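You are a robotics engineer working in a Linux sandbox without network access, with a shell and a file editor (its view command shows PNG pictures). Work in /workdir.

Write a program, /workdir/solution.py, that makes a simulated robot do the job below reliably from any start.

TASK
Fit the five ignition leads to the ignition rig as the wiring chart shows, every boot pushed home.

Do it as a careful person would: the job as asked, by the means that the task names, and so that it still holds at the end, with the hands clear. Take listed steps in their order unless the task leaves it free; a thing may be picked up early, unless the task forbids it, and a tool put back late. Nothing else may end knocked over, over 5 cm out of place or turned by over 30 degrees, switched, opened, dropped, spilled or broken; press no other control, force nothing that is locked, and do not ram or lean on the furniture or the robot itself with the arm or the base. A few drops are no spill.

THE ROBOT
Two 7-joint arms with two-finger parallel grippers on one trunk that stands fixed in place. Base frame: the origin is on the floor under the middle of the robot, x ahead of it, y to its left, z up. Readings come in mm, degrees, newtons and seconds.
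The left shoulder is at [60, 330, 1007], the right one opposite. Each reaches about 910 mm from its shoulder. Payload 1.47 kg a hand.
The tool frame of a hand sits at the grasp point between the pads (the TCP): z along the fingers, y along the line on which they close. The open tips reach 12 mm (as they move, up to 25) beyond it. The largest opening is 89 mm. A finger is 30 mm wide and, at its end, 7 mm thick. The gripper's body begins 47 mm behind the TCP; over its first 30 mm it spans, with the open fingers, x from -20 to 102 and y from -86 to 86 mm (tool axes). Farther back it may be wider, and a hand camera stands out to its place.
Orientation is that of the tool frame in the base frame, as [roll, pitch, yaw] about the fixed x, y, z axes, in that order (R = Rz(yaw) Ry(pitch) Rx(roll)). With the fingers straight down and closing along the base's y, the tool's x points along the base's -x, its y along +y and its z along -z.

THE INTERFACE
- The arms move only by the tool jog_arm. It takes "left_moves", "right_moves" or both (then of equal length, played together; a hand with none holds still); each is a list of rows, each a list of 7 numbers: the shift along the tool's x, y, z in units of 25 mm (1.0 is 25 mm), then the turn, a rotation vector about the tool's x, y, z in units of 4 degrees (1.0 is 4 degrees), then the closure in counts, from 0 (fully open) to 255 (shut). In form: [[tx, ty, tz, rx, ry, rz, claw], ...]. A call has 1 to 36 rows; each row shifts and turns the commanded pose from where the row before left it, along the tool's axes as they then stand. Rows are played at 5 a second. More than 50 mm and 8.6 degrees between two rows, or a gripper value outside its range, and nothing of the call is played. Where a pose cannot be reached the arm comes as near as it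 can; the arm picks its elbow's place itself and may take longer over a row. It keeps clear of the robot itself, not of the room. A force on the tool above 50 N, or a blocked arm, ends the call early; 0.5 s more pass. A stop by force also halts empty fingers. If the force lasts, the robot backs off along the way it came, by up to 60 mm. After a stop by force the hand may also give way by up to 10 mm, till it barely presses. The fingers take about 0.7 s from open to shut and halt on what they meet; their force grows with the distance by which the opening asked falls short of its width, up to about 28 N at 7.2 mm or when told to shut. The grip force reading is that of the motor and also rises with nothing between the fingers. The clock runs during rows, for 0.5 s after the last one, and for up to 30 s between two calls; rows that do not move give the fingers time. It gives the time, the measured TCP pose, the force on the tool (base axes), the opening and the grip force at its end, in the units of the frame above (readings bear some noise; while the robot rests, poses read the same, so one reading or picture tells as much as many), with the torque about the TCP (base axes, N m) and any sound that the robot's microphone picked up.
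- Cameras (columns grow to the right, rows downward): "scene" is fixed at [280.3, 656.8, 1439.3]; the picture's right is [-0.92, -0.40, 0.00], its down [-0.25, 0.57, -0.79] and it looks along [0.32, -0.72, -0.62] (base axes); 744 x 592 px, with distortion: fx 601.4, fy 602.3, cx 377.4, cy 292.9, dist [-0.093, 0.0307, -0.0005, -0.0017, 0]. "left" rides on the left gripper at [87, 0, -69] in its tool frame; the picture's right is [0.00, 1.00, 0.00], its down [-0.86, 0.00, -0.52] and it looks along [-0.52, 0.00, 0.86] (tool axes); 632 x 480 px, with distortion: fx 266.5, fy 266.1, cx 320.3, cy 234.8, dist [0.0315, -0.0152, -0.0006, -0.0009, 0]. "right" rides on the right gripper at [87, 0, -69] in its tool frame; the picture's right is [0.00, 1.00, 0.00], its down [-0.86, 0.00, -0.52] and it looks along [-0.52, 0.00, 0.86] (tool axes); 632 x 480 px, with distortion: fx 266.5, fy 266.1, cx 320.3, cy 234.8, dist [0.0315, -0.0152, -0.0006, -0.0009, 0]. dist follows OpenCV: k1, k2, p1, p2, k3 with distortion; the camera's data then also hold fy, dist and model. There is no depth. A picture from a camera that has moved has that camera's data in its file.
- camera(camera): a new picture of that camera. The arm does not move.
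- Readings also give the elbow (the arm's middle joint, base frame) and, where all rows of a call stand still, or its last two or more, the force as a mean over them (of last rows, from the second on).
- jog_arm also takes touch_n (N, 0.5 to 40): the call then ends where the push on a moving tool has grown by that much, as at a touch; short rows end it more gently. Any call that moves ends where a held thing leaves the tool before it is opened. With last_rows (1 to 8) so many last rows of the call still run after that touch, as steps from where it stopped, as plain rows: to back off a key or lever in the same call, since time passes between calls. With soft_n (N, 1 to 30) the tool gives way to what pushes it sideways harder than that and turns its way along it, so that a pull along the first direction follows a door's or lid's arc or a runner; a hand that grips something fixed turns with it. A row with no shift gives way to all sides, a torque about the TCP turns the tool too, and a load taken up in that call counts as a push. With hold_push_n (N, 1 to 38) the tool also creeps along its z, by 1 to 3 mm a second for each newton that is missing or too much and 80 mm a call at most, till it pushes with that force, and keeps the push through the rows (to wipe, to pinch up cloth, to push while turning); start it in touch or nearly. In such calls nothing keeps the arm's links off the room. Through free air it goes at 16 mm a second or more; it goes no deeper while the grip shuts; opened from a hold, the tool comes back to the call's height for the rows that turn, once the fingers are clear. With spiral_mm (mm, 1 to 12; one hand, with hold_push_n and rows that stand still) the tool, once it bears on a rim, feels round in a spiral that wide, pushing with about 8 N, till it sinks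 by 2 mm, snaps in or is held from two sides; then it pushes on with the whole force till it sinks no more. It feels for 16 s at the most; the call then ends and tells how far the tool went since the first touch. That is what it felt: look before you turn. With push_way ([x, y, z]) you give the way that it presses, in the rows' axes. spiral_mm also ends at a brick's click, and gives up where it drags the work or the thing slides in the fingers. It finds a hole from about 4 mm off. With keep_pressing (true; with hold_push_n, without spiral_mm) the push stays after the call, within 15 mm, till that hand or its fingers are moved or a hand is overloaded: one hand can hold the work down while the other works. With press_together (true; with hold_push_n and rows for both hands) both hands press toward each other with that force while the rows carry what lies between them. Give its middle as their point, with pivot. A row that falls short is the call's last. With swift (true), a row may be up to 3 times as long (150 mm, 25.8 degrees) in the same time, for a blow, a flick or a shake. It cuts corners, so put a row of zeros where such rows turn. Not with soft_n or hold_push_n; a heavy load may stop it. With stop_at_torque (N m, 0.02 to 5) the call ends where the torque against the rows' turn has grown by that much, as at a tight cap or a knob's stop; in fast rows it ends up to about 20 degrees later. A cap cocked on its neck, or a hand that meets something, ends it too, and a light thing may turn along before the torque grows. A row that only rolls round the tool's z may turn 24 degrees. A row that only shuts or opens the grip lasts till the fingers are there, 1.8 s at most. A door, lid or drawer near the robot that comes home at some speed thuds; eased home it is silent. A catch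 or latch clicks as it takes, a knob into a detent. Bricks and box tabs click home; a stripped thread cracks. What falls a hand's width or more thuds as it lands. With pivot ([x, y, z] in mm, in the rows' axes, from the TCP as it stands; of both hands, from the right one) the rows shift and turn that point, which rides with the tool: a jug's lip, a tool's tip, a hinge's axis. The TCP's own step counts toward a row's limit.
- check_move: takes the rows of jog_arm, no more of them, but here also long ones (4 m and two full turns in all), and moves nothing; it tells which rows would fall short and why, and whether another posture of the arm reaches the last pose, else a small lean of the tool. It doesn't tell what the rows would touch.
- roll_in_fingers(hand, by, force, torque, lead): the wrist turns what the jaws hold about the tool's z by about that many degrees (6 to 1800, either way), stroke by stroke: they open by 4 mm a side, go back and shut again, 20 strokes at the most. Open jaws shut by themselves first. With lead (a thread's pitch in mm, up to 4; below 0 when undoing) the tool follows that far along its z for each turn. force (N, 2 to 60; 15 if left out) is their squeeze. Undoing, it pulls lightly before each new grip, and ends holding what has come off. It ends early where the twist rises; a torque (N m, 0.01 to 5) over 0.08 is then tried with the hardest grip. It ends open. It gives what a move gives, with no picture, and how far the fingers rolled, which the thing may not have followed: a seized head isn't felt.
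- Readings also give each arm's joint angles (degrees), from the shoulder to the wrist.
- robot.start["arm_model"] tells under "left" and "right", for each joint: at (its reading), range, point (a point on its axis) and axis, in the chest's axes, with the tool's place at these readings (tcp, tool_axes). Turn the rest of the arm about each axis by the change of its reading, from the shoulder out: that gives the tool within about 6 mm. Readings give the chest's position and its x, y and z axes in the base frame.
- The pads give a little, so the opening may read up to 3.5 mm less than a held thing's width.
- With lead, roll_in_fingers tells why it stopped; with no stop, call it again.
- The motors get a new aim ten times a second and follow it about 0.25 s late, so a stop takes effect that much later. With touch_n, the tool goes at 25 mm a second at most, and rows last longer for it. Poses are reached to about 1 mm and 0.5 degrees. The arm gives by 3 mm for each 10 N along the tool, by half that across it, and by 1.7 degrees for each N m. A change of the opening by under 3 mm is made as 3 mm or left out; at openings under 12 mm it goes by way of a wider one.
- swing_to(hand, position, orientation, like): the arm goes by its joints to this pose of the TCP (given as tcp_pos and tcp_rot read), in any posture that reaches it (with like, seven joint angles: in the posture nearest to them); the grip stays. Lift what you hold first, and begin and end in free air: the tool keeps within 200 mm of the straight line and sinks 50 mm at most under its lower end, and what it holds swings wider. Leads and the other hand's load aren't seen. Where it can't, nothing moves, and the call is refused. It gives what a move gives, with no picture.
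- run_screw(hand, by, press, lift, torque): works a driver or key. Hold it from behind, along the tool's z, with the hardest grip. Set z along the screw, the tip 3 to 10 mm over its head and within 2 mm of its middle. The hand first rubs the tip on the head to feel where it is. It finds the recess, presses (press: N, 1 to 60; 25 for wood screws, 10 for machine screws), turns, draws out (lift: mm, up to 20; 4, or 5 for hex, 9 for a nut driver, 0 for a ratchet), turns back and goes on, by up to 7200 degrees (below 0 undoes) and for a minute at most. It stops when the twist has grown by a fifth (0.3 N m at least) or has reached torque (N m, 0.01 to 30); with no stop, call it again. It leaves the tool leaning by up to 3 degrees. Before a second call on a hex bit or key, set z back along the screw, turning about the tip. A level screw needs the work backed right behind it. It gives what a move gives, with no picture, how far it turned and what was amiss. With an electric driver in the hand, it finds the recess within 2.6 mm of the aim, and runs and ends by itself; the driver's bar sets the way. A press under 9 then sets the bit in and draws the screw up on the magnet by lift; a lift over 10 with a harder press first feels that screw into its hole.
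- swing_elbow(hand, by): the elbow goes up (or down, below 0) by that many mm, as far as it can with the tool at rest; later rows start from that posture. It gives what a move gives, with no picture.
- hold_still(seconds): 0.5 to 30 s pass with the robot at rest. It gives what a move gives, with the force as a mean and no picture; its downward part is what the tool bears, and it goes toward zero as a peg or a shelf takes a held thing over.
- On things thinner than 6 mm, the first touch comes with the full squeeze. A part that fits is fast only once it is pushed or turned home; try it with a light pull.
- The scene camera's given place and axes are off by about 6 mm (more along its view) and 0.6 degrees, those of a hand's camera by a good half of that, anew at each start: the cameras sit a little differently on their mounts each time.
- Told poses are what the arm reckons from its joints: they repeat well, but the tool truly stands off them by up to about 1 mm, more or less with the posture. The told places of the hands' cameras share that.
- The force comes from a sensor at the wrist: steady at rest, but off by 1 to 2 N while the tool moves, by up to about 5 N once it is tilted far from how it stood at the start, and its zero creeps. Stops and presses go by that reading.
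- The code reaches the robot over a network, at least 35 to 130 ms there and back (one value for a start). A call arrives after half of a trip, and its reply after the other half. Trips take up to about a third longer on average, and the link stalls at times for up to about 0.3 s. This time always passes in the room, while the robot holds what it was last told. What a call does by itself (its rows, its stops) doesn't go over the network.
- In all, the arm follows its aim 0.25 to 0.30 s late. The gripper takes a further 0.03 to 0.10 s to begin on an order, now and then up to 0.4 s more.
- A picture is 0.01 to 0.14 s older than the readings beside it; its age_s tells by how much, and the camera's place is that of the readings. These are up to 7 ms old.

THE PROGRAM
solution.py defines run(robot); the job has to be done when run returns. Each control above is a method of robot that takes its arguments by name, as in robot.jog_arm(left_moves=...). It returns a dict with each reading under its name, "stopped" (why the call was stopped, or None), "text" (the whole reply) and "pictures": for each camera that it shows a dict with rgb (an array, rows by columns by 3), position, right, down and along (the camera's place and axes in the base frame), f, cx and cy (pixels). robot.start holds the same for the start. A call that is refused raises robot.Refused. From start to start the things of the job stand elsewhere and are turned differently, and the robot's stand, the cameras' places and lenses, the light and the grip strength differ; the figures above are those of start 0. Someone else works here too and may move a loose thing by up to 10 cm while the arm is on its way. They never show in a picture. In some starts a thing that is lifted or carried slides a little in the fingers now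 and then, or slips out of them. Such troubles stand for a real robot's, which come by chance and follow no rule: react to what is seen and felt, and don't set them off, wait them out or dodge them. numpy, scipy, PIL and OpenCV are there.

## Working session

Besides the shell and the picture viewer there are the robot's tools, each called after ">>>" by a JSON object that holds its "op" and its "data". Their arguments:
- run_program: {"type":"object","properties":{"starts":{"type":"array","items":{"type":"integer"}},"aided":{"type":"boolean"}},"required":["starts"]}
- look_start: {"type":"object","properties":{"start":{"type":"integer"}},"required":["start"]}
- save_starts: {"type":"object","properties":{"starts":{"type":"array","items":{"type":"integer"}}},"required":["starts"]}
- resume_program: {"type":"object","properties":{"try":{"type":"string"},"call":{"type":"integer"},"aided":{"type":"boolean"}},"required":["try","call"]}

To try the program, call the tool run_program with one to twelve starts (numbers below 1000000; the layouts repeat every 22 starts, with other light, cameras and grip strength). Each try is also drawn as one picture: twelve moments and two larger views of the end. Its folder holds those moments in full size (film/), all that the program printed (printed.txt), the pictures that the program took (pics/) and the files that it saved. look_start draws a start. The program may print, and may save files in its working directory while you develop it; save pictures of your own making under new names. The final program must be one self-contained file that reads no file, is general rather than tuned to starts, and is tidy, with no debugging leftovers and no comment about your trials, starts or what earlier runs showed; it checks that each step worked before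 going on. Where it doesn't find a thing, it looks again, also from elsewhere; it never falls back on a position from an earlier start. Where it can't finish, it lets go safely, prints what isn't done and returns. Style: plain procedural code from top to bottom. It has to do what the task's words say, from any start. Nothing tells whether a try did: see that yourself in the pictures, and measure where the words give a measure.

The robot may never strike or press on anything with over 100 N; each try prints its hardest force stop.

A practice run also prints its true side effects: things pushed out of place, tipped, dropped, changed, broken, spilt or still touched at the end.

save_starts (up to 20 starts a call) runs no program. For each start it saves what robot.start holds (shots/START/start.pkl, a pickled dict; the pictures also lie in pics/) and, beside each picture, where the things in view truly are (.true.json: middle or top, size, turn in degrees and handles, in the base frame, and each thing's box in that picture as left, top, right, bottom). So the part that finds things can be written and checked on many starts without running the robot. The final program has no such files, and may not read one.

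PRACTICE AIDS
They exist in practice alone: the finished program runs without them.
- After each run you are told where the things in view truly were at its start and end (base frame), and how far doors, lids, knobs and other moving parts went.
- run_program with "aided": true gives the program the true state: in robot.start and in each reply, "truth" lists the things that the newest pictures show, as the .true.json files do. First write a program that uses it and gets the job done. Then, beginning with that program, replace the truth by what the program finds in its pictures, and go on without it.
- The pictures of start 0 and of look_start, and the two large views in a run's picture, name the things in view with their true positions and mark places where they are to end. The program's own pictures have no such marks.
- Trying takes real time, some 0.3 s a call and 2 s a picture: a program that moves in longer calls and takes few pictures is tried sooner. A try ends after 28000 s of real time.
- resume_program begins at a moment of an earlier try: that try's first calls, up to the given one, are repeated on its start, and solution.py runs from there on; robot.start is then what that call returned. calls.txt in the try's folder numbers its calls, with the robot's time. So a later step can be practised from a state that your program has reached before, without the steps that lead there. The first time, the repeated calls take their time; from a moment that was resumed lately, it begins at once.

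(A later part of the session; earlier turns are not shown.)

```bash
cd /workdir && cat src/i_hands.py
```

```text
# ---------------------------------------------------------------- taking and laying down

def sight_boot(job, view, expected):
    """The expected boot as this view shows it, and the heights of things round it."""
    shares = bench_map([view])
    boots = find_boots(shares)
    for boot in boots:
        if (boot.kind == expected.kind and length(boot.centre - expected.centre) < 16.0
                and abs(wrap(boot.heading - expected.heading)) < 30.0):
            return boot, height_map(job, shares, boots)
    raise Setback("a boot is no longer where it was seen")


def hover(job, grasp):
    place, axes = grasp.pose
    move(job, {grasp.hand: (place - 60.0 * axes[:, 2], axes)}, rest=1)
    return look(job, grasp.hand)


def aim_at_boot(job, grasp, socket):
    """Look closely at a boot from two sides and choose the grasp anew."""
    hand, boot, heading = grasp.hand, grasp.part, grasp.part.heading + grasp.turn
    roll = 26.0 * np.copysign(1.0, (boot.centre[0] + 190.0) * direction(heading + 90.0)[0])
    try_move(job, {hand: pose_looking_at(boot.centre, tool_axes(heading, -8.0, roll), 250.0)}, rest=1)
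    side_view = look(job, hand)
    boot, _ = sight_boot(job, side_view, boot)
    near_view = hover(job, grasp)
    boot, heights = sight_boot(job, near_view, boot)
    boot, quality = refine_boot([side_view, near_view], boot)
    log_truth(job, 'quality %.2f' % quality, boot)  #DEV
    if boot.centre[2] < BENCH + boot.kind.radius + 2.0:
        boot.centre[2], boot.pitch = BENCH + boot.kind.radius, 0.0
    return best_grasp(job, hand, boot, heights, socket) if quality > 0.45 else None


def aim_at_cable(job, grasp):
    """Look closely at a piece of cable and choose the grasp anew."""
    piece, shares = grasp.part, bench_map([hover(job, grasp)])
    places = piece.centre + np.arange(-7.0, 8.0)[:, None] * direction(piece.heading + 90.0)
    seen = patch_mean(shares[..., CHANNEL[piece.colour]], places, piece.heading, np.arange(-10.0, 11.0, 2.0), np.arange(-4.0, 5.0))
    piece.centre = places[seen.argmax()]
    return best_grasp(job, grasp.hand, piece, height_map(job, shares, [])) if seen.max() > 0.5 else None


def close_on(job, grasp):
    """Come down on a part along the fingers and grip it."""
    hand, (place, axes), radius = grasp.hand, grasp.pose, grasp.part.kind.radius
    log('   GRASP', hand, radius, 'along', grasp.along, 'turn', grasp.turn, 'lean', grasp.lean, 'roll', grasp.roll, 'depth', round(grasp.depth, 1))  #DEV
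    job.opening[hand] = grasp.opening
    move(job, {hand: (place - 28.0 * axes[:, 2], axes)}, step=20.0, rest=1)
    if not try_move(job, {hand: grasp.pose}, step=3.0, touch_n=3.0):
        if (place - pose_of(job, hand)[0]) @ axes[:, 2] > max(2.5, grasp.depth - 2.0):
            raise Setback("a finger came down on something")
        nudge(job, hand, -0.8 * axes[:, 2])
    set_opening(job, hand, 0.0)
    if not radius < job.reading[hand + "_width"] < 2 * radius + 1.5:
        set_opening(job, hand, grasp.opening)
        raise Setback("the fingers missed the lead")
    place, axes = pose_of(job, hand)
    grasp.offset = (grasp.part.centre - place) @ axes * [1.0, 0.0, 1.0] - [0.0, 0.0, 1.0]
    grasp.first_point, grasp.first_lean = in_hand(grasp, grasp.along), grasp.lean
    job.held[hand] = grasp


def pick(job, grasp, socket=None):
    """Take a loose boot or a piece of cable off the bench. The place counts as a failure until that has worked."""
    job.failures.append(grasp.part.centre)
    grasp = aim_at_cable(job, grasp) if grasp.part.kind == CABLE else aim_at_boot(job, grasp, socket)
    if grasp is None:
        raise Setback("the lead does not lie free")
    close_on(job, grasp)
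    job.failures.pop()


def held_point(job, hand, along=0.0):
    """Where the point lies that is so far ahead of the held part's centre."""
    place, axes = pose_of(job, hand)
    return place + axes @ in_hand(job.held[hand], along)


def lifted(job, hand, height=CARRY_HEIGHT):
    return shifted(pose_of(job, hand), (height - held_point(job, hand)[2]) * UP)


def release(job, hand):
    """Let go, opening no wider than the neighbouring sockets allow."""
    set_opening(job, hand, 2 * job.held.pop(hand).part.kind.radius + 3.5)


def lay_down(job, hand):
    """Lower the held part until it or the fingers touch, and let go."""
    try_move(job, {hand: lifted(job, hand, BENCH + job.held[hand].part.kind.radius + 1.0)}, step=5.0, touch_n=3.0)
    release(job, hand)


def carry_to(job, hand, place, heading, height):
    """Drag the held part at this height to a place on the bench, turning the short way round, and lay it down there."""
    grasp, side, now = job.held[hand], SIDE[hand], tool_angles(hand, pose_of(job, hand)[1])[0]
    heading = side * np.clip(side * (now + wrap(heading + grasp.turn - now)), -15.0, 300.0) - grasp.turn
    low = pose_holding(grasp, np.r_[place[:2], BENCH + 28.0], heading)
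    try_move(job, {hand: lifted(job, hand, height)}, step=5.0, touch_n=8.0)
    if try_move(job, {hand: shifted(low, (height - BENCH - 28.0) * (UP - 0.35 * direction(heading)))}, step=5.0, touch_n=8.0):
        try_move(job, {hand: low}, step=5.0, touch_n=5.0)
    lay_down(job, hand)


def shift_lead(job, shift):
    log('   SHIFT', round(shift.cost, 1), shift.grasp.hand, shift.grasp.part.colour, shift.grasp.part.kind.radius, shift.grasp.part.centre, '->', shift.place, round(shift.heading), round(shift.height))  #DEV
    job.shifts += 1
    pick(job, shift.grasp)
    carry_to(job, shift.grasp.hand, shift.place, shift.heading, shift.height)


def draw_back(job, hand):
    """Draw the held boot straight back until its tip is clear of the sockets."""
    for _ in range(3):
        inside = held_point(job, hand, job.held[hand].part.kind.tip)[0] + 11.0
        if inside > 3.0:
            nudge(job, hand, -min(inside, 40.0) * AHEAD, step=1.5)


def put_away(job, hand):
    """Let go of the lead safely: where it is, if that is just over the bench, or else out in the open."""
    grasp = job.held[hand]
    if held_point(job, hand)[2] < BENCH + 35.0 or grasp.part.kind == CABLE:
        return lay_down(job, hand)
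    draw_back(job, hand)
    carry_to(job, hand, spot_aside(job, grasp), 75.0 * SIDE[hand] + grasp.turn, CARRY_HEIGHT)


# ---------------------------------------------------------------- plugging in

def push_home(job, hand, socket):
    """Push the held boot on, giving way sideways, until it snaps in or is stuck. Gives how far it lacks of home."""
    kind, unloaded, snaps = job.held[hand].part.kind, force_on(job, hand), job.snaps
    axes, full = pose_of(job, hand)[1], kind.tip - kind.front
    nudge(job, hand, (5.0 - min(held_point(job, hand, kind.tip)[0], 5.0)) * AHEAD, step=1.5, touch_n=5.0)
    aim, trend, depths = pose_of(job, hand)[0], np.zeros(3), []
    for _ in range(30):
        force = force_on(job, hand) - unloaded
        depths.append(held_point(job, hand, kind.tip)[0])
        log('      push', round(depths[-1], 1), force)  #DEV
        on_rim = depths[-1] < 5.0 and depths[-1] - depths[-3:][0] < 0.6
        if job.snaps > snaps or -force[0] > (14.0 if on_rim else 42.0) or depths[-1] > full + 4.0:
            break
        give = force * [0.0, 0.15, 0.28]
        trend += 0.4 * give
        step = give + trend + (2.0 if -force[0] < 33.0 else 1.3) * AHEAD
        aim = aim + step
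        if not try_move(job, {hand: (pose_of(job, hand)[0] + step, axes)}):
            aim = pose_of(job, hand)[0]
            break
    nudge(job, hand, pose_of(job, hand)[0] - aim)
    log('      unloaded', force_on(job, hand) - unloaded)  #DEV
    if job.snaps > snaps:
        job.snapped.add(socket)
        return 0.0
    return full - depths[-1]


def line_up(job, hand, socket):
    """Hold the boot level before its socket, going by how the camera sees it in the hand. Gives that pose."""
    grasp, kind = job.held[hand], kind_for(socket)

    def pose_before():
        home = home_pose(job, grasp, socket)
        if home is None:
            raise Setback(f"socket {socket} is out of reach with this grip")
        return shifted(home, (kind.front - kind.tip - 11.0) * AHEAD + kind.sag * UP)

    if held_point(job, hand)[2] > 20.0:
        move(job, {hand: shifted(pose_before(), CARRY_HEIGHT * UP)}, step=25.0)
    for _ in range(3):
        move(job, {hand: pose_before()}, step=5.0, rest=1, touch_n=6.0)
        lean = grasp.lean
        correct_grasp(look(job, hand), pose_of(job, hand), grasp)
        log_held(job, hand, 'before')  #DEV
        if abs(grasp.lean - lean) < 3.0:
            break
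    return pose_before()


def insert(job, hand, socket):
    """Push the held boot home in its socket. If it meets the rim, aim a little off and try again."""
    job.held[hand].socket = socket
    for left, up in AIMS:
        move(job, {hand: shifted(line_up(job, hand, socket), np.array([6.0, left, up]))}, step=3.0, rest=1, touch_n=15.0)
        job.seated.add(socket)
        if push_home(job, hand, socket) < 3.0:
            log('   INSERT', socket, left, up, pose_of(job, hand)[0] - (home_pose(job, job.held[hand], socket) or [0])[0], force_on(job, hand))  #DEV
            release(job, hand)
            withdraw(job, hand)
            job.shifts = job.pushes[socket] = 0
            return
        log('   MISSED', socket, left, up)  #DEV
        draw_back(job, hand)
    raise Setback(f"the boot did not go into socket {socket}")


def take_seated(job, hand, socket, colour, out=0.0):
    """Grip the boot that sits in a socket, standing out by so much."""
    kind = kind_for(socket)
    boot = SimpleNamespace(kind=kind, colour=colour, centre=mouth(socket) - (kind.front + out) * AHEAD, heading=0.0, pitch=0.0)
    for lean in (0.0, 10.0, 20.0):
        grasp = grasp_on(hand, boot, kind.grip - 1.0, lean, 0.0, job.heights * 0.0)
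        home = home_pose(job, grasp, socket)
        if home:
            grasp.pose, grasp.opening = shifted(home, UP - out * AHEAD), grasp.opening - 3.0
            job.opening[hand], grasp.socket = grasp.opening, socket
            move(job, {hand: shifted(grasp.pose, -70.0 * home[1][:, 2])})
            close_on(job, grasp)
            return
    raise Setback(f"the boot in socket {socket} is out of reach")


def unplug(job, hand, socket, colour):
    """Pull a boot out and drag it far to the side, which brings the rest of its lead out into the open."""
    take_seated(job, hand, socket, colour)
    job.snapped.discard(socket)
    draw_back(job, hand)
    carry_to(job, hand, np.array([-100.0, 35.0 + 415.0 * SIDE[hand]]), 80.0 * SIDE[hand], CARRY_HEIGHT)


def goes_taut(job, sockets):
    """Draw the two ends of a red lead apart, held or seated: only the ends of one and the same lead stop that."""
    def tail(hand):
        kind = kind_for(sockets[hand])
        return held_point(job, hand, kind.tail) if hand in job.held else mouth(sockets[hand]) + (kind.tail - kind.front) * AHEAD

    hand, other = HANDS if "left" in job.held else HANDS[::-1]
    if other not in job.held:
        move(job, {hand: lifted(job, hand)}, step=5.0, touch_n=8.0)
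        heading = 102.0 * SIDE[hand]
        spot = tail(other) + (CABLE_LENGTH["red"] - 25.0) * direction(heading) + CARRY_HEIGHT * UP
        try_move(job, {hand: pose_holding(job.held[hand], spot, heading)}, step=5.0, touch_n=5.0)
    apart = tail(hand) - tail(other)
    nudge(job, hand, (CABLE_LENGTH["red"] + 12.0 - length(apart)) * unit(apart), step=1.5 if length(apart) > 440.0 else 4.0, touch_n=4.0)
    log('   TAUT', round(length(apart), 1), round(length(tail(hand) - tail(other)), 1), bool(job.reading["stopped"]))  #DEV
    return bool(job.reading["stopped"])


def fit_red(job, sockets, grasps):
    """Take the loose ends of a red lead, make sure that they belong together, and plug them in."""
    for hand, grasp in grasps.items():
        pick(job, grasp, sockets[hand])
    move(job, {hand: shifted(pose_of(job, hand), 20.0 * UP - 2.0 * SIDE[hand] * LEFT) for hand in grasps}, step=10.0)
    if not goes_taut(job, sockets):
        job.failures += [held_point(job, hand) for hand in grasps]
        raise Setback("two boots turned out not to belong to one lead")
    move(job, {hand: shifted(lifted(job, hand), -30.0 * SIDE[hand] * LEFT) for hand in grasps}, step=20.0)
    if len(grasps) == 2:
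        near = mouth(sockets["right"]) + CARRY_HEIGHT * UP
        move(job, {"right": pose_holding(job.held["right"], near - 70.0 * AHEAD, 0.0),
                   "left": pose_holding(job.held["left"], near + [-125.0, 340.0, 0.0], 45.0)}, step=25.0)
    for hand in sorted(grasps, reverse=True):
        insert(job, hand, sockets[hand])


def fit_blue(job, socket, grasp, lead):
    """Take one end of the blue lead and plug it in. A loose far end is first drawn along, lest it be swept outward."""
    hand, before = grasp.hand, mouth(socket) + [-75.0, -25.0, CARRY_HEIGHT]
    pick(job, grasp, socket)
    move(job, {hand: lifted(job, hand)}, step=5.0, touch_n=8.0)
    if len(lead.ends) == 2 and job.held[hand].turn:
        move(job, {hand: pose_holding(job.held[hand], before, heading_of(before - lead.path[-1]))}, step=5.0, touch_n=8.0)
    move(job, {hand: pose_holding(job.held[hand], before, 0.0)}, step=5.0, touch_n=8.0)
    insert(job, hand, socket)
```

```bash
cd /workdir && cat src/e_leads.py src/f_move.py
```

```text
# ---------------------------------------------------------------- seeing the leads

def bench_map(views):
    """The colour shares on the bench as seen from above, each cell from the camera that is nearest over it."""
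    points = grid(MAP_X, MAP_Y, [MAP_HEIGHT])
    shares, nearest = np.zeros(points.shape[:2] + (6,), np.float32), np.full(points.shape[:2], np.inf)
    for view in views:
        distance = np.where(in_picture(view, points, 2), length(points - view.place), np.inf)
        shares[distance < nearest] = sample(view.shares, project(view, points))[distance < nearest]
        nearest = np.minimum(distance, nearest)
    return shares


def cells_of(points):
    """Row and column of points on the map of the bench."""
    return (np.clip(np.rint(points[..., 0] - MAP_X[0]), 0, len(MAP_X) - 1).astype(int),
            np.clip(np.rint(points[..., 1] - MAP_Y[0]), 0, len(MAP_Y) - 1).astype(int))


def patch_mean(image, centres, headings, alongs, acrosses):
    """The mean of a map over points that are laid out along and across each heading from its centre."""
    offsets = grid(alongs, acrosses, [0.0]).reshape(-1, 3)
    points = (centres[..., None, :] + offsets[:, :1] * direction(headings)[..., None, :]
              + offsets[:, 1:2] * direction(headings + 90.0)[..., None, :])
    return image[cells_of(points)].mean(-1)


def boot_scores(shares, kind, centres, headings):
    """How much the map looks like a boot of this kind at each place, up to about 1."""
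    brown, cable = shares[..., BROWN], shares[..., RED] + shares[..., BLUE]
    body = np.linspace(kind.rear + 2, kind.front - 2, 7)
    nose = np.linspace(kind.front + 3, kind.front + 10, 3)
    neck = np.linspace(kind.tail + 2, kind.rear - 5, 2)
    brass = patch_mean(shares[..., BRASS], centres, headings, nose, [-1.5, 1.5])
    return (0.55 * patch_mean(brown, centres, headings, body, np.linspace(2.5 - kind.radius, kind.radius - 2.5, 3))
            + 0.12 * patch_mean(brown, centres, headings, neck, [-1.5, 1.5])
            + 0.18 * patch_mean(cable, centres, headings, kind.tail - np.array([3.0, 6.0, 10.0]), [-1.0, 1.0])
            + 0.15 * (brass if kind == SHORT else 1.0 - 2.0 * brass)
            - 0.25 * patch_mean(brown, centres, headings, nose, [-4.0, 0.0, 4.0])
            - 0.15 * patch_mean(brown, centres, headings, neck, [-7.5, 7.5])
            - 0.3 * patch_mean(brown, centres, headings, body, [-kind.radius - 2.5, kind.radius + 2.5]))


def find_boots(shares):
    """The loose boots on a map of the bench."""
    points = grid(MAP_X, MAP_Y, [MAP_HEIGHT])
    solid = (cv2.blur(shares[..., BROWN], (9, 9)) > 0.4) & (cv2.blur(shares[..., BROWN], (51, 51)) < 0.7)
    solid &= (points[..., 0] < 5.0) | (points[..., 1] < -190.0) | (points[..., 1] > 395.0)
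    centres, headings = points[::2, ::2][solid[::2, ::2]], np.arange(-180.0, 180.0, 6.0)
    scores = np.array([[boot_scores(shares, kind, centres, np.full(len(centres), heading)) for heading in headings]
                       for kind in (LONG, SHORT)])
    boots = []
    while scores.size and scores.max() > 0.62:
        kind, heading, centre = np.unravel_index(scores.argmax(), scores.shape)
        boot = SimpleNamespace(kind=(LONG, SHORT)[kind], centre=centres[centre].copy(), heading=headings[heading], pitch=0.0)
        boot.centre[2] = BENCH + boot.kind.radius
        behind = boot.kind.tail - np.arange(2.0, 26.0)
        boot.colour = max(CHANNEL, key=lambda colour: patch_mean(
            shares[..., CHANNEL[colour]], boot.centre, boot.heading, behind, [-1.0, 1.0]))
        boot.score = scores.max()  #DEV
        boots.append(boot)
        along, across, _ = ((centres - boot.centre) @ turn_about_z(boot.heading)).T
        scores[..., (along > boot.kind.tail) & (along < boot.kind.tip) & (np.abs(across) < 11)] = 0.0
    return boots


def point_on(boot, along):
    return boot.centre + along * direction(boot.heading, boot.pitch)


def tail_of(boot):
    return point_on(boot, boot.kind.tail)


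def trace_cable(shares, boot, others):
    """Follow a boot's cable along its shine. Gives the best way (cost, path) to each of the other boots, or to none."""
    wanted, own = CABLE_LENGTH[boot.colour], shares[..., CHANNEL[boot.colour]]
    covered = np.clip(blurred(shares[..., :4].sum(-1), 1.3) - own, 0.0, 1.0)
    toll = 0.8 - 0.4 * own - 0.4 * shares[..., SHINE[boot.colour]] - 0.55 * covered
    bends = np.array([0.0, -3.5, 3.5, -8.0, 8.0, -14.0, 14.0])
    paths = tail_of(boot) + np.arange(-2.0, 3.0)[:, None, None] * direction(boot.heading + 90.0)
    headings, costs, ways = np.full(5, boot.heading + 180.0), np.zeros(5), [(np.inf, None)] * len(others)
    for count in range(1, int(wanted / PATH_STEP) + (10 if others else 1)):
        headings = (headings[:, None] + bends).ravel()
        ends = np.repeat(paths[:, -1], len(bends), 0) + PATH_STEP * direction(headings)
        costs = (costs[:, None] + (bends / 25.0) ** 2).ravel() + toll[cells_of(ends)]
        lacking = distances(ends, np.array([tail_of(other) for other in others])) + count * PATH_STEP - wanted if others else 0.0
        order = np.argsort(costs + (np.maximum(lacking, 0.0) / 10.0) ** 2)
        states = np.c_[ends[:, :2] / 2.0, headings / 10.0].round() @ [1e6, 1e3, 1.0]
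        best = order[np.sort(np.unique(states[order], return_index=True)[1])[:1000]]
        paths = np.concatenate([paths[best // len(bends)], ends[best, None]], 1)
        headings, costs = headings[best], costs[best]
        for index, other in enumerate(others):
            totals = (costs + ((count * PATH_STEP - wanted) / 8.0) ** 2 + (length(paths[:, -1] - tail_of(other)) / 5.0) ** 2
                      + (wrap(headings - other.heading) / 25.0) ** 2)
            if totals.min() < ways[index][0]:
                ways[index] = totals.min(), paths[totals.argmin()]
    return ways or [(costs[0], paths[0])]


def pair_up(shares, boots):
    """Group the boots into leads, each with its ends by their side and the path of its cable from left to right."""
    red = [boot for boot in boots if boot.colour == "red"]
    blue = sorted((boot for boot in boots if boot.colour == "blue" and boot.kind == SHORT), key=lambda boot: -boot.centre[1])
    split = 1 if len(blue) > 1 else sum(boot.heading > 0.0 for boot in blue)
    leads = []
    for lefts, rights in (([b for b in red if b.kind == LONG], [b for b in red if b.kind == SHORT]), (blue[:split], blue[split:])):
        ways = [[trace_cable(shares, left, [right])[0] for right in rights] for left in lefts]
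        costs = np.array([[min(cost, 40.0) for cost, _ in row] for row in ways]).reshape(len(lefts), len(rights))
        pairs = [(row, column) for row, column in zip(*linear_sum_assignment(costs)) if costs[row, column] < 40.0]
        for row, column in pairs:
            leads.append(SimpleNamespace(colour=lefts[row].colour, ends={"left": lefts[row], "right": rights[column]},
                                         path=ways[row][column][1]))
            leads[-1].cost = costs[row, column]  #DEV
        for side, ends, paired in (("left", lefts, [row for row, _ in pairs]), ("right", rights, [column for _, column in pairs])):
            leads += [SimpleNamespace(colour=boot.colour, ends={side: boot}, path=trace_cable(shares, boot, [])[0][1][::int(SIDE[side])])
                      for index, boot in enumerate(ends) if index not in paired]
    return leads


def points_of(lead):
    """Points all along a lead, its boots included."""
    boots = [point_on(boot, np.arange(boot.kind.tail, boot.kind.tip, PATH_STEP)[:, None]) for boot in lead.ends.values()]
    return np.vstack([lead.path] + boots)


def distances(points, others):
    """How far each point lies from the nearest of the others, as seen from above."""
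    return length(points[:, None, :2] - others[None, :, :2]).min(1)


def buried_length(shares, lead, leads):
    """How much of a lead's cable is hidden or shaded by the other leads; little for the one that lies on top."""
    dull = ramp(-shares[..., SHINE[lead.colour]][cells_of(lead.path)], -0.85, -0.4)
    near = [distances(lead.path, points_of(other)) < 13.0 for other in leads if other is not lead]
    return PATH_STEP * np.sum(dull * np.any(near, 0))


def outline(view, boot):
    """Points just inside and just outside the outline of a boot's brown rubber, as this view sees it."""
    kind, axis = boot.kind, direction(boot.heading, boot.pitch)
    across = unit(np.cross(axis, view.place - boot.centre))
    facing = np.cross(across, axis)
    sides = [(along, kind.radius - 0.5) for along in np.linspace(kind.rear + 2, kind.front - 2, 8)]
    sides += [(kind.tail + 2.5, 4.0), (kind.tail + 6.0, 4.3)]
    arcs = [(kind.front, kind.radius - 0.5, angle, 1.0) for angle in np.radians([-50, -33, -17, 0, 17, 33, 50])]
    arcs += [(kind.tail, CABLE.radius, angle, -1.0) for angle in np.radians([-40, -20, 0, 20, 40])]
    rows = [(along * axis + sign * radius * across, sign * across) for along, radius in sides for sign in (-1, 1)]
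    rows += [(along * axis + radius * (np.cos(angle) * facing + np.sin(angle) * across), sign * axis)
             for along, radius, angle, sign in arcs]
    points, normals = map(np.array, zip(*rows))
    return boot.centre + np.stack([points - 1.2 * normals, points + 1.2 * normals])


def refine_boot(views, boot):
    """The boot's pose that fits its outline best in all these views, with the quality of that fit up to 1."""
    def placed(x):
        return SimpleNamespace(kind=boot.kind, colour=boot.colour, centre=boot.centre + x[:3],
                               heading=boot.heading + 2.0 * x[3], pitch=boot.pitch + 2.0 * x[4])

    def misfit(x, images):
        total = 0.0
        for view, image in zip(views, images):
            inside, outside = sample(image, project(view, outline(view, placed(x))))
            total += np.mean(inside - outside) / len(views)
        return 0.0005 * (x[2] ** 2 + x[4] ** 2) - total

    x = np.zeros(5)
    for sigma, reach in ((3.0, 3.0), (0.8, 1.0)):
        images = [blurred(view.shares[..., BROWN], sigma) for view in views]
        fit = minimize(misfit, x, args=(images,), method="Nelder-Mead",
                       options={"initial_simplex": np.vstack([x, x + reach * np.eye(5)]), "xatol": 0.05, "fatol": 0.001})
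        x = fit.x
    return placed(x), -fit.fun


def in_hand(grasp, along, up=0.0):
    """Points of a held part in the tool's frame: so far ahead of its centre and so far above its axis."""
    ahead, above = direction(180.0, grasp.lean + grasp.turn), direction(180.0, grasp.lean - 90.0)
    return grasp.offset + np.multiply.outer(along, ahead) + np.multiply.outer(up, above)


def edges_in_hand(view, pose, grasp):
    """The picture rows of three edges along a held boot: where its rubber begins, and where its terminal begins and ends."""
    kind = grasp.part.kind
    alongs = np.arange(kind.tail - 22.0, kind.tip + 42.0, 0.25)
    line = in_hand(grasp, alongs)[:, None] + np.outer(np.linspace(-1.5, 1.5, 5), LEFT)
    pixels = project(view, pose[0] + line @ pose[1].T)
    colours = cv2.GaussianBlur(sample(view.rgb.astype(np.float32), pixels).mean(1), (1, 0), 2.5)
    red, green, blue = np.gradient(colours, axis=0).T
    tail = np.argmin((red if grasp.part.colour == "red" else blue) * (alongs < kind.rear + 10.0))
    front = np.argmax(green * (alongs > 0.0) * (alongs < kind.tip + 15.0))
    tip = np.argmin(green * (alongs > alongs[front]) * (alongs < alongs[front] + 30.0))
    return pixels[[tail, front, tip], 2, 1]


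def correct_grasp(view, pose, grasp):
    """Bring a grasp's offset and lean in line with this view, as the boot may have tipped or slid between the fingers."""
    kind, seen = grasp.part.kind, edges_in_hand(view, pose, grasp)
    alongs = np.array([kind.tail, kind.front, kind.tip])
    ups = np.array([3.5, 5.2, 3.0] if grasp.turn else [CABLE.radius, kind.radius - 0.5, kind.terminal])

    def placed(x):
        trial = SimpleNamespace(offset=grasp.first_point + [x[0], 0.0, x[1]], lean=grasp.first_lean + x[2], turn=grasp.turn)
        trial.offset = in_hand(trial, -grasp.along)
        return trial

    def misses(x):
        rows = project(view, pose[0] + in_hand(placed(x), alongs, ups) @ pose[1].T)[:, 1]
        return np.r_[(rows - seen) / 0.5, x / [2.0, 1.3, 15.0]]

    fit = least_squares(misses, np.zeros(3))
    log('   INHAND', fit.x, round(fit.cost, 1))  #DEV
    grasp.misfit = fit.cost  #DEV
    if fit.cost < 10.0:
        grasp.offset, grasp.lean = placed(fit.x).offset, placed(fit.x).lean


# ---------------------------------------------------------------- moving the arms

def pose_of(job, hand):
    rotation = Rotation.from_euler("xyz", job.reading[hand + "_tcp_rot"], degrees=True)
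    return relative(job.rig, (np.array(job.reading[hand + "_tcp_pos"], float), rotation.as_matrix()))


def force_on(job, hand):
    return job.rig[1].T @ np.array(job.reading[hand + "_contact_force"], float)


def rows_along(track, opening):
    """Rows that lead along a track, each point of which is a place followed by heading, lean and roll."""
    poses = [(point[:3], tool_axes(*point[3:])) for point in track]
    steps = [relative(pose, following) for pose, following in zip(poses, poses[1:])]
    return [[*(shift / 25.0).tolist(), *(Rotation.from_matrix(turn).as_rotvec(degrees=True) / 4.0).tolist(),
             255.0 * (1.0 - opening / FULL_OPENING)] for shift, turn in steps]


def play(job, rows, **options):
    """Play rows for one hand or both. True if nothing stopped them; a Setback if a hand lost what it held."""
    for first in range(0, max(map(len, rows.values())), 36):
        job.reading = job.robot.jog_arm(**{hand + "_moves": rows[hand][first:first + 36] for hand in rows}, **options)
        trace(job, rows, options)  #DEV
        job.snaps += "snap" in job.reading["text"]
        lost = [hand for hand, grasp in job.held.items() if job.reading[hand + "_width"] < 0.8 * grasp.part.kind.radius]
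        for hand in lost:
            del job.held[hand]
        if lost:
            raise Setback(f"the lead slipped out of the {lost[0]} hand")
        if job.reading["stopped"]:
            return False
    return True


def try_move(job, goals, step=45.0, rest=0, **options):
    """Move hands together, each straight to its goal. True if they got there."""
    ways = {hand: np.array([np.r_[place, tool_angles(hand, axes)] for place, axes in (pose_of(job, hand), goal)])
            for hand, goal in goals.items()}
    count = max(max(length((end - start)[:3]) / step, length((end - start)[3:]) / 7.0) for start, end in ways.values())
    weights = np.r_[0.4, np.ones(int(np.ceil(count))), 0.4] if count > 1 else np.ones(1)
    shares = np.r_[0.0, np.cumsum(weights) / weights.sum(), np.ones(rest)]
    rows = {hand: rows_along(start + np.outer(shares, end - start), job.opening[hand]) for hand, (start, end) in ways.items()}
    return play(job, rows, **options) and all(
        length(pose_of(job, hand)[0] - place) < 8.0 and angle_between(pose_of(job, hand)[1], axes) < 4.0
        for hand, (place, axes) in goals.items())


def move(job, goals, **options):
    if not try_move(job, goals, **options):
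        raise Setback(job.reading["stopped"] or "an arm fell short of its goal")


def nudge(job, hand, shift, **options):
    return try_move(job, {hand: shifted(pose_of(job, hand), shift)}, **options)


def set_opening(job, hand, opening):
    job.opening[hand] = opening
    nudge(job, hand, np.zeros(3), rest=1)


def swing(job, hand, pose):
    """Bring an empty hand that is in free air to a pose, with its arm's joints far from their ends."""
    place, axes = compose(job.rig, pose)
    try:
        job.reading = job.robot.swing_to(hand=hand, position=place.tolist(), like=EASY_JOINTS,
                                         orientation=Rotation.from_matrix(axes).as_euler("xyz", degrees=True).tolist())
        trace(job, [hand], {})  #DEV
    except job.robot.Refused as refusal:  #DEV
        log('REFUSED', refusal); try_move(job, {hand: pose})  #DEV
    except job.robot.Refused:
        try_move(job, {hand: pose})


def withdraw(job, hand):
    """Draw an empty hand back along its fingers, lift it over the rig and take it to its resting pose."""
    if pose_of(job, hand)[0][2] < 50.0:
        nudge(job, hand, -28.0 * pose_of(job, hand)[1][:, 2], step=15.0)
    if pose_of(job, hand)[0][2] < 45.0:
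        nudge(job, hand, (60.0 - pose_of(job, hand)[0][2]) * UP, step=25.0)
    job.opening[hand] = FULL_OPENING
    arrived = try_move(job, {hand: resting_pose(hand)})
    joints = job.reading[hand + "_joint angles"]
    if not arrived or abs(joints[2]) > 45.0 or joints[6] > 0.0:
        swing(job, hand, resting_pose(hand))


def look(job, hand):
    view = view_of(take_picture(job, hand), job.camera_error[hand], job.rig)
    view.shares = colour_shares(view.rgb, bench_colour(view))
    return view


def take_picture(job, hand):
    return keep(job, hand, job.robot.camera(camera=hand))  #DEV
    return job.robot.camera(camera=hand)["pictures"][hand]


def pose_looking_at(target, axes, distance):
    """The tool pose whose camera has the target in the middle of its picture."""
    return target - axes @ (CAMERA_MOUNT + distance * CAMERA_AXIS), axes


def pose_over(hand, x, y):
    """The tool pose whose camera looks down on the bench from high over this spot."""
    axes = tool_axes(8.0 * SIDE[hand], -8.0)
    return np.array([x, y, 271.0]) - axes @ CAMERA_MOUNT, axes


def resting_pose(hand):
    return pose_over(hand, -200.0, 100.0 + 330.0 * SIDE[hand])
```

```bash
cd /workdir && cat src/c_rig.py src/d_chart.py src/g_setup.py src/z_dev.py; ls dev runs; nproc
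```

```text
# ---------------------------------------------------------------- seeing the rig

def find_cap(view):
    """Where the rig's origin lies, judged by the distributor's round orange cap; None if that is not in view."""
    points = grid(np.arange(-240.0, 260.0, 3.0), np.arange(-340.0, 360.0, 3.0), [CAP_CENTRE[2]])
    red, green, blue = np.moveaxis(sample(view.rgb, project(view, points)) / bench_colour(view), -1, 0)
    orange = (red > 1.3 * green) & (red < 3.3 * green) & (red > 0.55) & (green < 1.9 * blue)
    x, y = np.mgrid[-63:64:3, -63:64:3]
    cap, around = np.hypot(x, y) < 38, (np.hypot(x, y) > 48) & (np.hypot(x, y) < 63) & (x > -10)
    score = cv2.filter2D(orange.astype(np.float32), -1, (cap / cap.sum() - around / around.sum()).astype(np.float32))
    return points[np.unravel_index(score.argmax(), score.shape)] - CAP_CENTRE if score.max() > 0.5 else None


def ring_match(view, socket, reach, cell):
    """How well the light ring round a socket's mouth fits at shifts (y, z) of up to reach."""
    inner, outer = (6.1, 7.4) if socket.isdigit() else (4.0, 5.2)
    half, shifts = int((outer + 2.5) / cell), int(reach / cell)
    radius = np.hypot(*np.mgrid[-half:half + 1, -half:half + 1]) * cell
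    disc = (radius < outer + 2.5).astype(np.float32)
    pattern = blurred(np.select([radius < inner, radius < outer], [0.1, 1.0], 0.3), 0.45 / cell)
    pattern = disc * (pattern - np.average(pattern, weights=disc))
    span = np.arange(-half - shifts, half + shifts + 1) * cell
    patch = sample(view.rgb, project(view, grid([0.0], SOCKETS[socket] + span, span)))
    grey = np.sqrt(patch[..., 1:].astype(np.float32).mean(-1) + 5.0)
    product, total, squares = (cv2.matchTemplate(image, kernel, cv2.TM_CCORR) for image, kernel in
                               ((grey, pattern / np.linalg.norm(pattern)), (grey, disc), (grey * grey, disc)))
    return product / np.sqrt(np.maximum(squares - total * total / disc.sum(), 0.02 * disc.sum()))


def best_shift(match, cell):
    peak = np.array(np.unravel_index(match.argmax(), match.shape))
    return np.r_[0.0, (peak - (len(match) - 1) / 2) * cell]


def find_rings(picture, error, rig, depths, headings=(0.0,)):
    """Pixels of the socket rings in a picture, and the rig's pose as this picture alone suggests it."""
    sockets = [s for s in SOCKETS if in_picture(view_of(picture, error, rig), mouth(s), 25)]
    if not sockets:
        return {}, rig
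    best, best_rig = -1.0, rig
    for depth, heading in itertools.product(depths, headings):
        trial = compose(rig, (depth * AHEAD, turn_about_z(heading)))
        view = view_of(picture, error, trial)
        total = sum(np.maximum(cv2.dilate(ring_match(view, s, 22.0, 0.6), np.ones((3, 3))), 0) ** 3 for s in sockets)
        if total.max() > best:
            best, best_rig = total.max(), compose(trial, (best_shift(total, 0.6), np.eye(3)))
    view, rings = view_of(picture, error, best_rig), {}
    for socket in sockets:
        match = ring_match(view, socket, 3.0, 0.2)
        if match.max() > 0.72 and np.abs(best_shift(match, 0.2)).max() < 2.9:
            rings[socket] = project(view, mouth(socket) + best_shift(match, 0.2))
    return rings, best_rig


def adjust(job, sightings):
    """Fit the rig's pose and the cameras' mounting errors to the rings seen. Gives the usual miss in pixels."""
    spread = np.tile([4.0, 4.0, 6.0, 0.4, 0.4, 0.4], 2)

    def misses(x):
        rows = []
        for hand, picture, rings in sightings:
            view = view_of(picture, x[4:10] if hand == "left" else x[10:], (x[:3], turn_about_z(x[3])))
            rows += [project(view, mouth(s)) - pixel for s, pixel in rings.items()]
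        return np.r_[np.ravel(rows) / 0.5, x[4:] / spread]

    start = np.r_[job.rig[0], heading_of(job.rig[1] @ AHEAD), job.camera_error["left"], job.camera_error["right"]]
    fit = least_squares(misses, start, loss="soft_l1", f_scale=1.5)
    job.rig = fit.x[:3], turn_about_z(fit.x[3])
    job.camera_error = {"left": fit.x[4:10], "right": fit.x[10:]}
    return 0.5 * float(np.median(np.abs(fit.fun[:-12])))


def kind_for(socket):
    return LONG if socket.isdigit() else SHORT


def standing_out(views, socket):
    """How far the boot in a socket stands out beyond home, judged by where its cable begins; None if there is none."""
    kind, view = kind_for(socket), min(views, key=lambda view: length(view.place - mouth(socket)))
    outs = np.arange(-8.0, 20.0, 0.25)
    top = mouth(socket) + CABLE.radius * unit((view.place - mouth(socket)) * [0.0, 1.0, 1.0])
    line = project(view, top + grid(kind.tail - kind.front - outs, [-1.5, 0.0, 1.5], [0.0]))
    colours, shares = sample(view.rgb, line).mean(1), sample(view.shares, line).mean(1)
    change = length(colours - colours[:12].mean(0))
    edge = np.argmax(change > 0.5 * change.max())
    body = sample(view.shares, project(view, mouth(socket) + grid(np.arange(-28.0, -15.0), np.arange(-6.0, 7.0), [4.0])))
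    cable = shares[edge:edge + 30, RED if socket in RED_SOCKETS else BLUE]
    return outs[edge] if body[..., BROWN].mean() + shares[:12, BROWN].mean() + cable.mean() > 1.3 else None


def level_stretches(view, heading):
    """The ends (left, right) of the level red lines on a chart that stands behind the rig, turned by heading."""
    cell = 0.5
    sheet = grid([0.0], np.arange(380.0, -380.0, -cell), np.arange(80.0, -170.0, -cell)).transpose(1, 0, 2)
    axes = Rotation.from_euler("ZY", [heading, CHART_LEAN], degrees=True).as_matrix()
    pixels = project(view, CHART_CENTRE + sheet @ axes.T)
    red, green, blue = np.moveaxis(sample(view.rgb, pixels) / bench_colour(view), -1, 0).astype(np.float32)
    paper = cv2.morphologyEx(blue, cv2.MORPH_CLOSE, np.ones((15, 1)))
    ink = (paper > 0.7) & (green < 0.85 * paper) & (red > 1.25 * green) & (green < 1.3 * blue)
    level = cv2.morphologyEx(ink.astype(np.uint8), cv2.MORPH_OPEN, np.ones((1, 17)))
    level = cv2.morphologyEx(level, cv2.MORPH_CLOSE, np.ones((1, 29)))
    if 'save' in globals(): save('dbg%d' % heading, (level * 155 + ink * 100).astype(np.uint8))  #DEV
    return [(x * cell, (x + width) * cell) for x, y, width, height, _ in cv2.connectedComponentsWithStats(level)[2][1:]
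            if width * cell > 45 and height < 10 + 0.08 * width and ink[y:y + height, x:x + width].any(0).mean() > 0.85]


def wiring_in(view):
    """The pairs (tower, cylinder) that the chart's red wires join, or None if they cannot be made out.

    Each wire drops from a cylinder, runs level and rises to a tower. The chart is drawn to scale, so the ends
    of the level stretches have to be spaced like the sockets.
    """
    places = np.array([SOCKETS[socket] for socket in "1234ABCD"])
    for heading in (0.0, 7.0, -7.0, 14.0, -14.0):
        wires = level_stretches(view, heading)
        if len(wires) != 4:
            continue
        ends = np.sort(np.ravel(wires))
        miss = np.abs(np.polyval(np.polyfit(ends, places, 1), ends) - places).max()
        pairs = ["1234ABCD"[np.sum(ends < right)] + "1234ABCD"[np.sum(ends < left)] for left, right in wires]
        log('chart', heading, round(miss, 1), pairs)  #DEV
        if miss < 9.0 and all(tower.isalpha() and cylinder.isdigit() for tower, cylinder in pairs):
            return sorted(map(tuple, pairs))
    return None


# ---------------------------------------------------------------- getting to know the place

def find_rig(job):
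    """Find the distributor from above and make sure of it by the rings of its towers."""
    for hand in HANDS:
        swing(job, hand, shifted(resting_pose(hand), 40.0 * UP))
    for x, y in ((-120.0, -5.0), (-80.0, -185.0), (-80.0, 145.0), (0.0, -35.0), (-200.0, -35.0)):
        try_move(job, {"right": (np.array([x, y, 232.0]), tool_axes(0.0, 20.0))}, rest=1)
        origin = find_cap(look(job, "right"))
        if origin is None:
            continue
        try_move(job, {"right": pose_looking_at(origin + mouth("C"), tool_axes(0.0, 22.0), 205.0)}, rest=2)
        picture = take_picture(job, "right")
        rings, rig = find_rings(picture, job.camera_error["right"], compose(job.rig, (origin, np.eye(3))),
                                np.arange(-20.0, 21.0, 2.5), np.arange(-9.0, 10.0, 3.0))
        log('guess', origin, rig[0], list(rings))  #DEV
        if len(rings) >= 4:
            job.rig = rig
            return [("right", picture, rings)]
    raise Stuck("the ignition rig was not found")


def calibrate(job, sightings):
    """Look at the sockets from several sides with each hand; this places the rig and the cameras exactly."""
    for hand, along in (("right", -30.0), ("left", 235.0)):
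        side, good = SIDE[hand], 0
        for heading, lean, roll, distance in ((0, 12, 25, 195), (0, 38, 0, 150), (25, 25, 0, 165), (0, 12, -22, 200),
                                              (0, 8, 0, 185), (12, 30, 15, 180), (0, 25, -12, 180), (0, 20, 0, 175)):
            axes = tool_axes(side * heading, lean, side * roll)
            try_move(job, {hand: pose_looking_at(along * LEFT, axes, distance)}, rest=2)
            picture = take_picture(job, hand)
            rings, _ = find_rings(picture, job.camera_error[hand], job.rig, np.arange(-12.0, 13.0, 2.0))
            if len(rings) >= 3:
                sightings.append((hand, picture, rings))
                good += 1
                miss = adjust(job, sightings)
                log(hand, list(rings), round(miss, 2), job.rig[0].round(1), job.camera_error[hand].round(2))  #DEV
                if good >= 5 and miss < 0.6:
                    break
        withdraw(job, hand)
        if good < 3:
            raise Stuck(f"the {hand} hand's camera does not see the rig's sockets")


def read_chart(job):
    """The pairs (tower, cylinder) that the red leads are to join."""
    for x, y, z, lean in ((40, 110, 200, 45), (10, 20, 200, 50), (10, 160, 220, 45), (-40, 80, 180, 55), (60, 60, 230, 35)):
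        try_move(job, {"right": (np.array([x, y, z], float), tool_axes(0.0, lean))}, rest=1)
        wiring = wiring_in(look(job, "right"))
        if wiring:
            return wiring
    raise Stuck("the wiring chart could not be read")


def survey(job):
    """Pictures of the whole bench, taken with both hands; after a setback, from somewhat different places."""
    views, (ahead, left) = [], ((0.0, 0.0), (0.0, 0.0), (25.0, -40.0), (-20.0, 35.0))[job.setbacks % 4]
    for hand in HANDS:
        withdraw(job, hand)
    for hand in HANDS:
        for y in (110.0, 330.0):
            try_move(job, {hand: pose_over(hand, ahead - 200.0, left + 100.0 + y * SIDE[hand])}, rest=1)
            views.append(look(job, hand))
    return views


def log(*a):
    with open('log.txt', 'a') as f:
        with np.printoptions(precision=1, suppress=True, linewidth=200):
            print(*a, file=f)


def callers(depth, count=4):
    import sys
    f = sys._getframe(depth); names = []
    while f is not None and len(names) < count:
        if f.f_code.co_name not in ('play', 'try_move', 'move', 'nudge', '<module>', '<listcomp>', 'take_picture', 'look'):
            names.append(f.f_code.co_name)
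        f = f.f_back
    return names


def trace(job, rows, options):
    r = job.reading
    job.calls = getattr(job, 'calls', 0) + 1
    extra = [l[:200] for l in r['text'].split('\n') if not l.startswith(('t:', 'left_', 'right_', 'chest', 'stopped')) and 'joints allow' not in l]
    parts = []
    for hand in rows:
        p, a = pose_of(job, hand)
        e = Rotation.from_matrix(a @ np.diag([-1., 1, -1])).as_euler('ZXY', degrees=True)
        parts += [hand[0].upper(), p, np.array([e[0], -e[2], e[1]]), 'F', force_on(job, hand), 'w', r[hand + '_width'], 'J', np.rint(r[hand + '_joint angles']).astype(int)]
    log('  #%d' % job.calls, r['t'], callers(2, 1)[0], *parts, (r['stopped'] or '')[11:90], extra or '')


def keep(job, hand, reply):
    import pickle
    job.count = getattr(job, 'count', 0) + 1
    job.calls = getattr(job, 'calls', 0) + 1
    names = callers(2)
    p = dict(reply['pictures'][hand]); p['rgb'] = cv2.imencode('.png', p['rgb'])[1]
    pickle.dump(dict(cam=hand, picture=p, truth=reply.get('truth'), reading={k: v for k, v in job.reading.items() if k not in ('pictures', 'truth')},
                     error=job.camera_error[hand], rig=job.rig, held=dict(job.held), seated=sorted(job.seated),
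                     tag=' '.join(names)), open('snap%03d.pkl' % job.count, 'wb'))
    log('  #%d pic' % job.calls, job.count, hand, names[:2])
    job.truth = reply.get('truth')
    return reply['pictures'][hand]


def true_boot(job, near):
    t = job.truth
    if not t:
        return None
    t = t['things'] if isinstance(t, dict) else t
    boots = [dict(b, c=relative(job.rig, (np.array(b['centre'], float), np.eye(3)))[0]) for b in t if 'boot' in b['name']]
    return min(boots, key=lambda b: length(b['c'] - near)) if boots else None


def log_truth(job, tag, boot):
    b = true_boot(job, boot.centre)
    if b:
        log('   TRUTH', tag, boot.kind.radius, 'est', boot.centre, round(boot.heading, 1), round(boot.pitch, 1), 'err(along,across,z)',
            (boot.centre - b['c']) @ turn_about_z(boot.heading), 'yaw', b['yaw'], 'tilt', b['tilt'])


def log_held(job, hand, tag):
    place, axes = pose_of(job, hand)
    g = job.held[hand]
    b = true_boot(job, place + axes @ g.offset)
    if b:
        log('   HELD', tag, hand, 'assumed', g.offset, g.lean, 'true-assumed', (b['c'] - place) @ axes - g.offset, 'yaw', b['yaw'], 'tilt', b['tilt'])


def log_leads(job, leads):
    for lead in leads:
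        log('   LEAD', lead.colour, 'bur', round(lead.buried), *[(h[0], b.centre[:2].round().tolist(), int(b.heading)) for h, b in lead.ends.items()])
dev:
E25.pkl
base.py
crop.py
e1.py
e2.py
e3.py
e4.py
e5.py
e6.py
e7.py
e7b.py
ed.py
held_016.pkl
layouts.pkl
layouts2.pkl
lib.py
mont.py
pics.py
pushes.py
sheet.py
sumlog.sh
surv_016.pkl
surveys.py
t1.py
t10.py
t11.py
t12.py
t13.py
t14.py
t15.py
t16.py
t17.py
t18.py
t19.py
t2.py
t20.py
t21.py
t22.py
t23.py
t24.py
t25.py
t26.py
t27.py
t28.py
t3.py
t30.py
t31.py
t32.py
t33.py
t34.py
t35.py
t36.py
t37.py
t38.py
t39.py
t4.py
t40.py
t5.py
t6.py
t7.py
t8.py
t9.py
u.py
views.pkl

runs:
003_start3
004_start3
005_start3
006_start3
007_start25
008_start44
008_start57
008_start61
009_start44
009_start61
010_start45
010_start46
010_start47
010_start48
010_start49
010_start50
010_start51
010_start52
010_start53
010_start54
011_start55
011_start56
011_start57
011_start58
011_start59
011_start60
011_start62
011_start63
011_start64
011_start65
012_start47
013_start53
013_start56
014_start47
014_start48
014_start53
014_start56
014_start57
014_start65
015_start48
016_start66
016_start67
016_start68
016_start69
016_start70
016_start71
016_start72
016_start73
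016_start74
016_start75
016_start76
016_start77
017_start78
017_start83
2
```

```bash
cd /workdir && cat dev/surveys.py dev/lib.py dev/ed.py dev/sumlog.sh dev/t35.py dev/t36.py dev/pics.py; ls shots | head -50
```

```text
from lib import *
run=sys.argv[1]; want=[int(a) for a in sys.argv[2:]]
fs=[f for f in sorted(glob.glob(rundir(run)+'/snap*.pkl')) if 'survey' in pickle.load(open(f,'rb'))['tag']]
ims=[]
for k in range(len(fs)//4):
    if want and k not in want: continue
    vs=[lib_ld(f)['view'] for f in fs[4*k:4*k+4]]
    ims.append(upright(rgb_map(vs),'step %d'%k,float(os.environ.get("SC",0.55))))
save('m1',tile(ims,int(os.environ.get("COLS",3))))
import sys,glob,pickle,os,time
sys.path.insert(0,'/workdir/dev')
import numpy as np,cv2
np.set_printoptions(precision=2,suppress=True,linewidth=170)
for _f in sorted(glob.glob('/workdir/src/[a-y]_*.py')):
    exec(compile(open(_f).read(),_f,'exec'),globals())
def trace(*a,**k): pass
def log(*a): pass
def log_truth(*a,**k): pass
def rundir(run): return sorted(glob.glob(f'/workdir/runs/{run}'))[-1]
def snap(run,n): return _ld(f'{rundir(run)}/snap{n:03d}.pkl')
def _ld(f):
    r=pickle.load(open(f,'rb')); r['picture']['rgb']=cv2.imdecode(r['picture']['rgb'],1); r['file']=f
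    if r['rig'] is None: r['rig']=(np.array([640.,-65,798]),0.)
    if np.ndim(r['rig'][1])==0: r['rig']=(r['rig'][0],turn_about_z(r['rig'][1]))
    v=r['view']=view_of(r['picture'],r['error'],r['rig']); v.shares=colour_shares(v.rgb,bench_colour(v))
    t=r.get('truth'); r['things']=(t['things'] if isinstance(t,dict) else t) or []
    for t in r['things']:
        if 'centre' in t: t['c']=relative(r['rig'],(np.array(t['centre'],float),np.eye(3)))[0]
    return r
def snaps(run,tag=''):
    return [_ld(f) for f in sorted(glob.glob(rundir(run)+'/snap*.pkl')) if tag in pickle.load(open(f,'rb'))['tag']]
def save(name,im): cv2.imwrite('/workdir/v/'+name+'.png',np.ascontiguousarray(im[:,:,::-1]) if im.ndim==3 else im)
def tile(ims,cols):
    W=max(i.shape[1] for i in ims);H=max(i.shape[0] for i in ims)
    ims=[np.pad(i if i.ndim==3 else np.dstack([i]*3),((0,H-i.shape[0]+2),(0,W-i.shape[1]+2),(0,0))) for i in ims]
    while len(ims)%cols: ims.append(ims[0]*0)
    return np.vstack([np.hstack(ims[i:i+cols]) for i in range(0,len(ims),cols)])
def layout_dir(L):
    return [d for d in sorted(glob.glob(f'/workdir/runs/*_start{44+L}')) if os.path.basename(d)[:3] in ('009','010','011')][0].split('/')[-1]
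def truth_boots(ss):
    return list({tuple(t['centre']):t for s in ss for t in s['things'] if 'boot' in t['name']}.values())
def rgb_map(views):
    P=grid(MAP_X,MAP_Y,[MAP_HEIGHT]); best=np.full(P.shape[:2],1e9); im=np.zeros(P.shape,np.uint8)
    for v in views:
        d=np.where(in_picture(v,P,2),length(P-v.place),2e9); m=d<best; best[m]=d[m]
        im[m]=np.clip(sample(v.rgb,project(v,P))[m]/bench_colour(v)*170,0,255)
    return im
def px(p): return (int(round(p[1]-MAP_Y[0])),int(round(p[0]-MAP_X[0])))
PAL=[(0,255,0),(255,255,0),(0,255,255),(255,0,255),(255,255,255),(0,0,0),(255,140,0),(120,0,255),(0,120,0),(0,0,120)]
def draw_leads(im,leads):
    for l,c in zip(leads,PAL*2):
        cv2.polylines(im,[np.array([px(p) for p in l.path])],False,c,2)
        for b in l.ends.values(): cv2.line(im,px(tail_of(b)),px(point_on(b,b.kind.tip)),c,3); cv2.circle(im,px(b.centre),5 if b.kind==LONG else 3,c,-1)
    return im
def upright(im,text='',sc=1.0):
    im=cv2.resize(np.ascontiguousarray(im[::-1,::-1]),None,fx=sc,fy=sc,interpolation=cv2.INTER_AREA if sc<1 else cv2.INTER_CUBIC)
    cv2.putText(im,text,(5,18),0,0.55,(0,255,0),2); return im
lib_ld=_ld
def sub(f,a,b,n=1):
    f='/workdir/src/'+f; s=open(f).read(); assert s.count(a)>=1,(f,a); assert n==0 or s.count(a)==n,(f,a,s.count(a)); open(f,'w').write(s.replace(a,b))
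def fn(f,name,new):
    "replace a whole top-level function"
    import re
    f='/workdir/src/'+f; s=open(f).read(); m=re.search(r'^def %s\(.*?(?=^\n\n(def |# ---)|\Z)'%name,s,re.S|re.M); assert m,(f,name)
    open(f,'w').write(s[:m.start()]+new.strip('\n')+'\n'+s[m.end():])
#!/bin/bash
# usage: sumlog run
grep -E "^STEP|SETBACK|SHIFT|INSERT|MISSED|TAUT|UNPLUG|REFUSED" /workdir/runs/$1/log.txt | sed -E "s/\{'left': //; s/'right': //" | cut -c1-${2:-130}
# all surveys of a batch: boots found against the truth; cached
from lib import *
out=[]
for d in sorted(glob.glob('/workdir/runs/%s_start*'%sys.argv[1])):
    run=os.path.basename(d)
    fs=[f for f in sorted(glob.glob(d+'/snap*.pkl')) if 'survey' in pickle.load(open(f,'rb'))['tag']]
    last=None
    for k in range(len(fs)//4):
        ss=[lib_ld(f) for f in fs[4*k:4*k+4]]
        tb=truth_boots(ss); key=sorted(tuple(b['centre']) for b in tb)
        if key==last: continue
        last=key
        vs=[s['view'] for s in ss]
        out.append(dict(run=run,k=k,shares=bench_map(vs).astype(np.float16),rgb=rgb_map(vs),seated=set(ss[0]['seated']),truth=tb,things=[t for s in ss for t in s['things']],rig=ss[0]['rig'],files=fs[4*k:4*k+4]))
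pickle.dump(out,open('/workdir/dev/surv_%s.pkl'%sys.argv[1],'wb')); print(len(out))
from lib import *
S=pickle.load(open('/workdir/dev/surv_016.pkl','rb'))
part=int(sys.argv[1])
for i,r in enumerate(S):
    if i%2!=part: continue
    sh=r['shares'].astype(np.float32); t0=time.time()
    seated=r['seated']
    boots=[b for b in find_boots(sh) if not (b.centre[0]>-50 and abs(direction(b.heading)[0])>0.85 and any(abs(b.centre[1]-SOCKETS[s])<35 for s in seated))]
    t1=time.time(); leads=pair_up(sh,boots); t2=time.time()
    loose=[t for t in r['truth'] if not (t['c'][0]>-20 and t['c'][2]>-10)]
    missed=[t['c'].round() for t in loose if not any(length(b.centre[:2]-t['c'][:2])<15 for b in boots)]
    extra=[b.centre.round() for b in boots if not any(length(b.centre[:2]-t['c'][:2])<15 for t in loose)]
    print(i,r['run'][-2:],r['k'],len(seated),'%.1f %.1f'%(t1-t0,t2-t1),[(l.colour[0],''.join(e[0] for e in l.ends),round(getattr(l,'cost',-1))) for l in leads],'MISS' if missed else '',*missed,'EXTRA' if extra else '',*extra,flush=True)
from lib import *
run=sys.argv[1]; ims=[]
for n in sys.argv[2:]:
    im=snap(run,int(n))['view'].rgb.copy(); cv2.putText(im,n,(5,18),0,0.6,(0,255,0),2); ims.append(im)
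save('m1',tile(ims,2 if len(ims)<=4 else 3))
0
1
10
11
12
13
14
15
16
17
18
19
2
20
21
22
23
24
25
26
27
28
29
3
30
31
32
33
34
35
36
37
38
39
4
5
6
7
8
9
```

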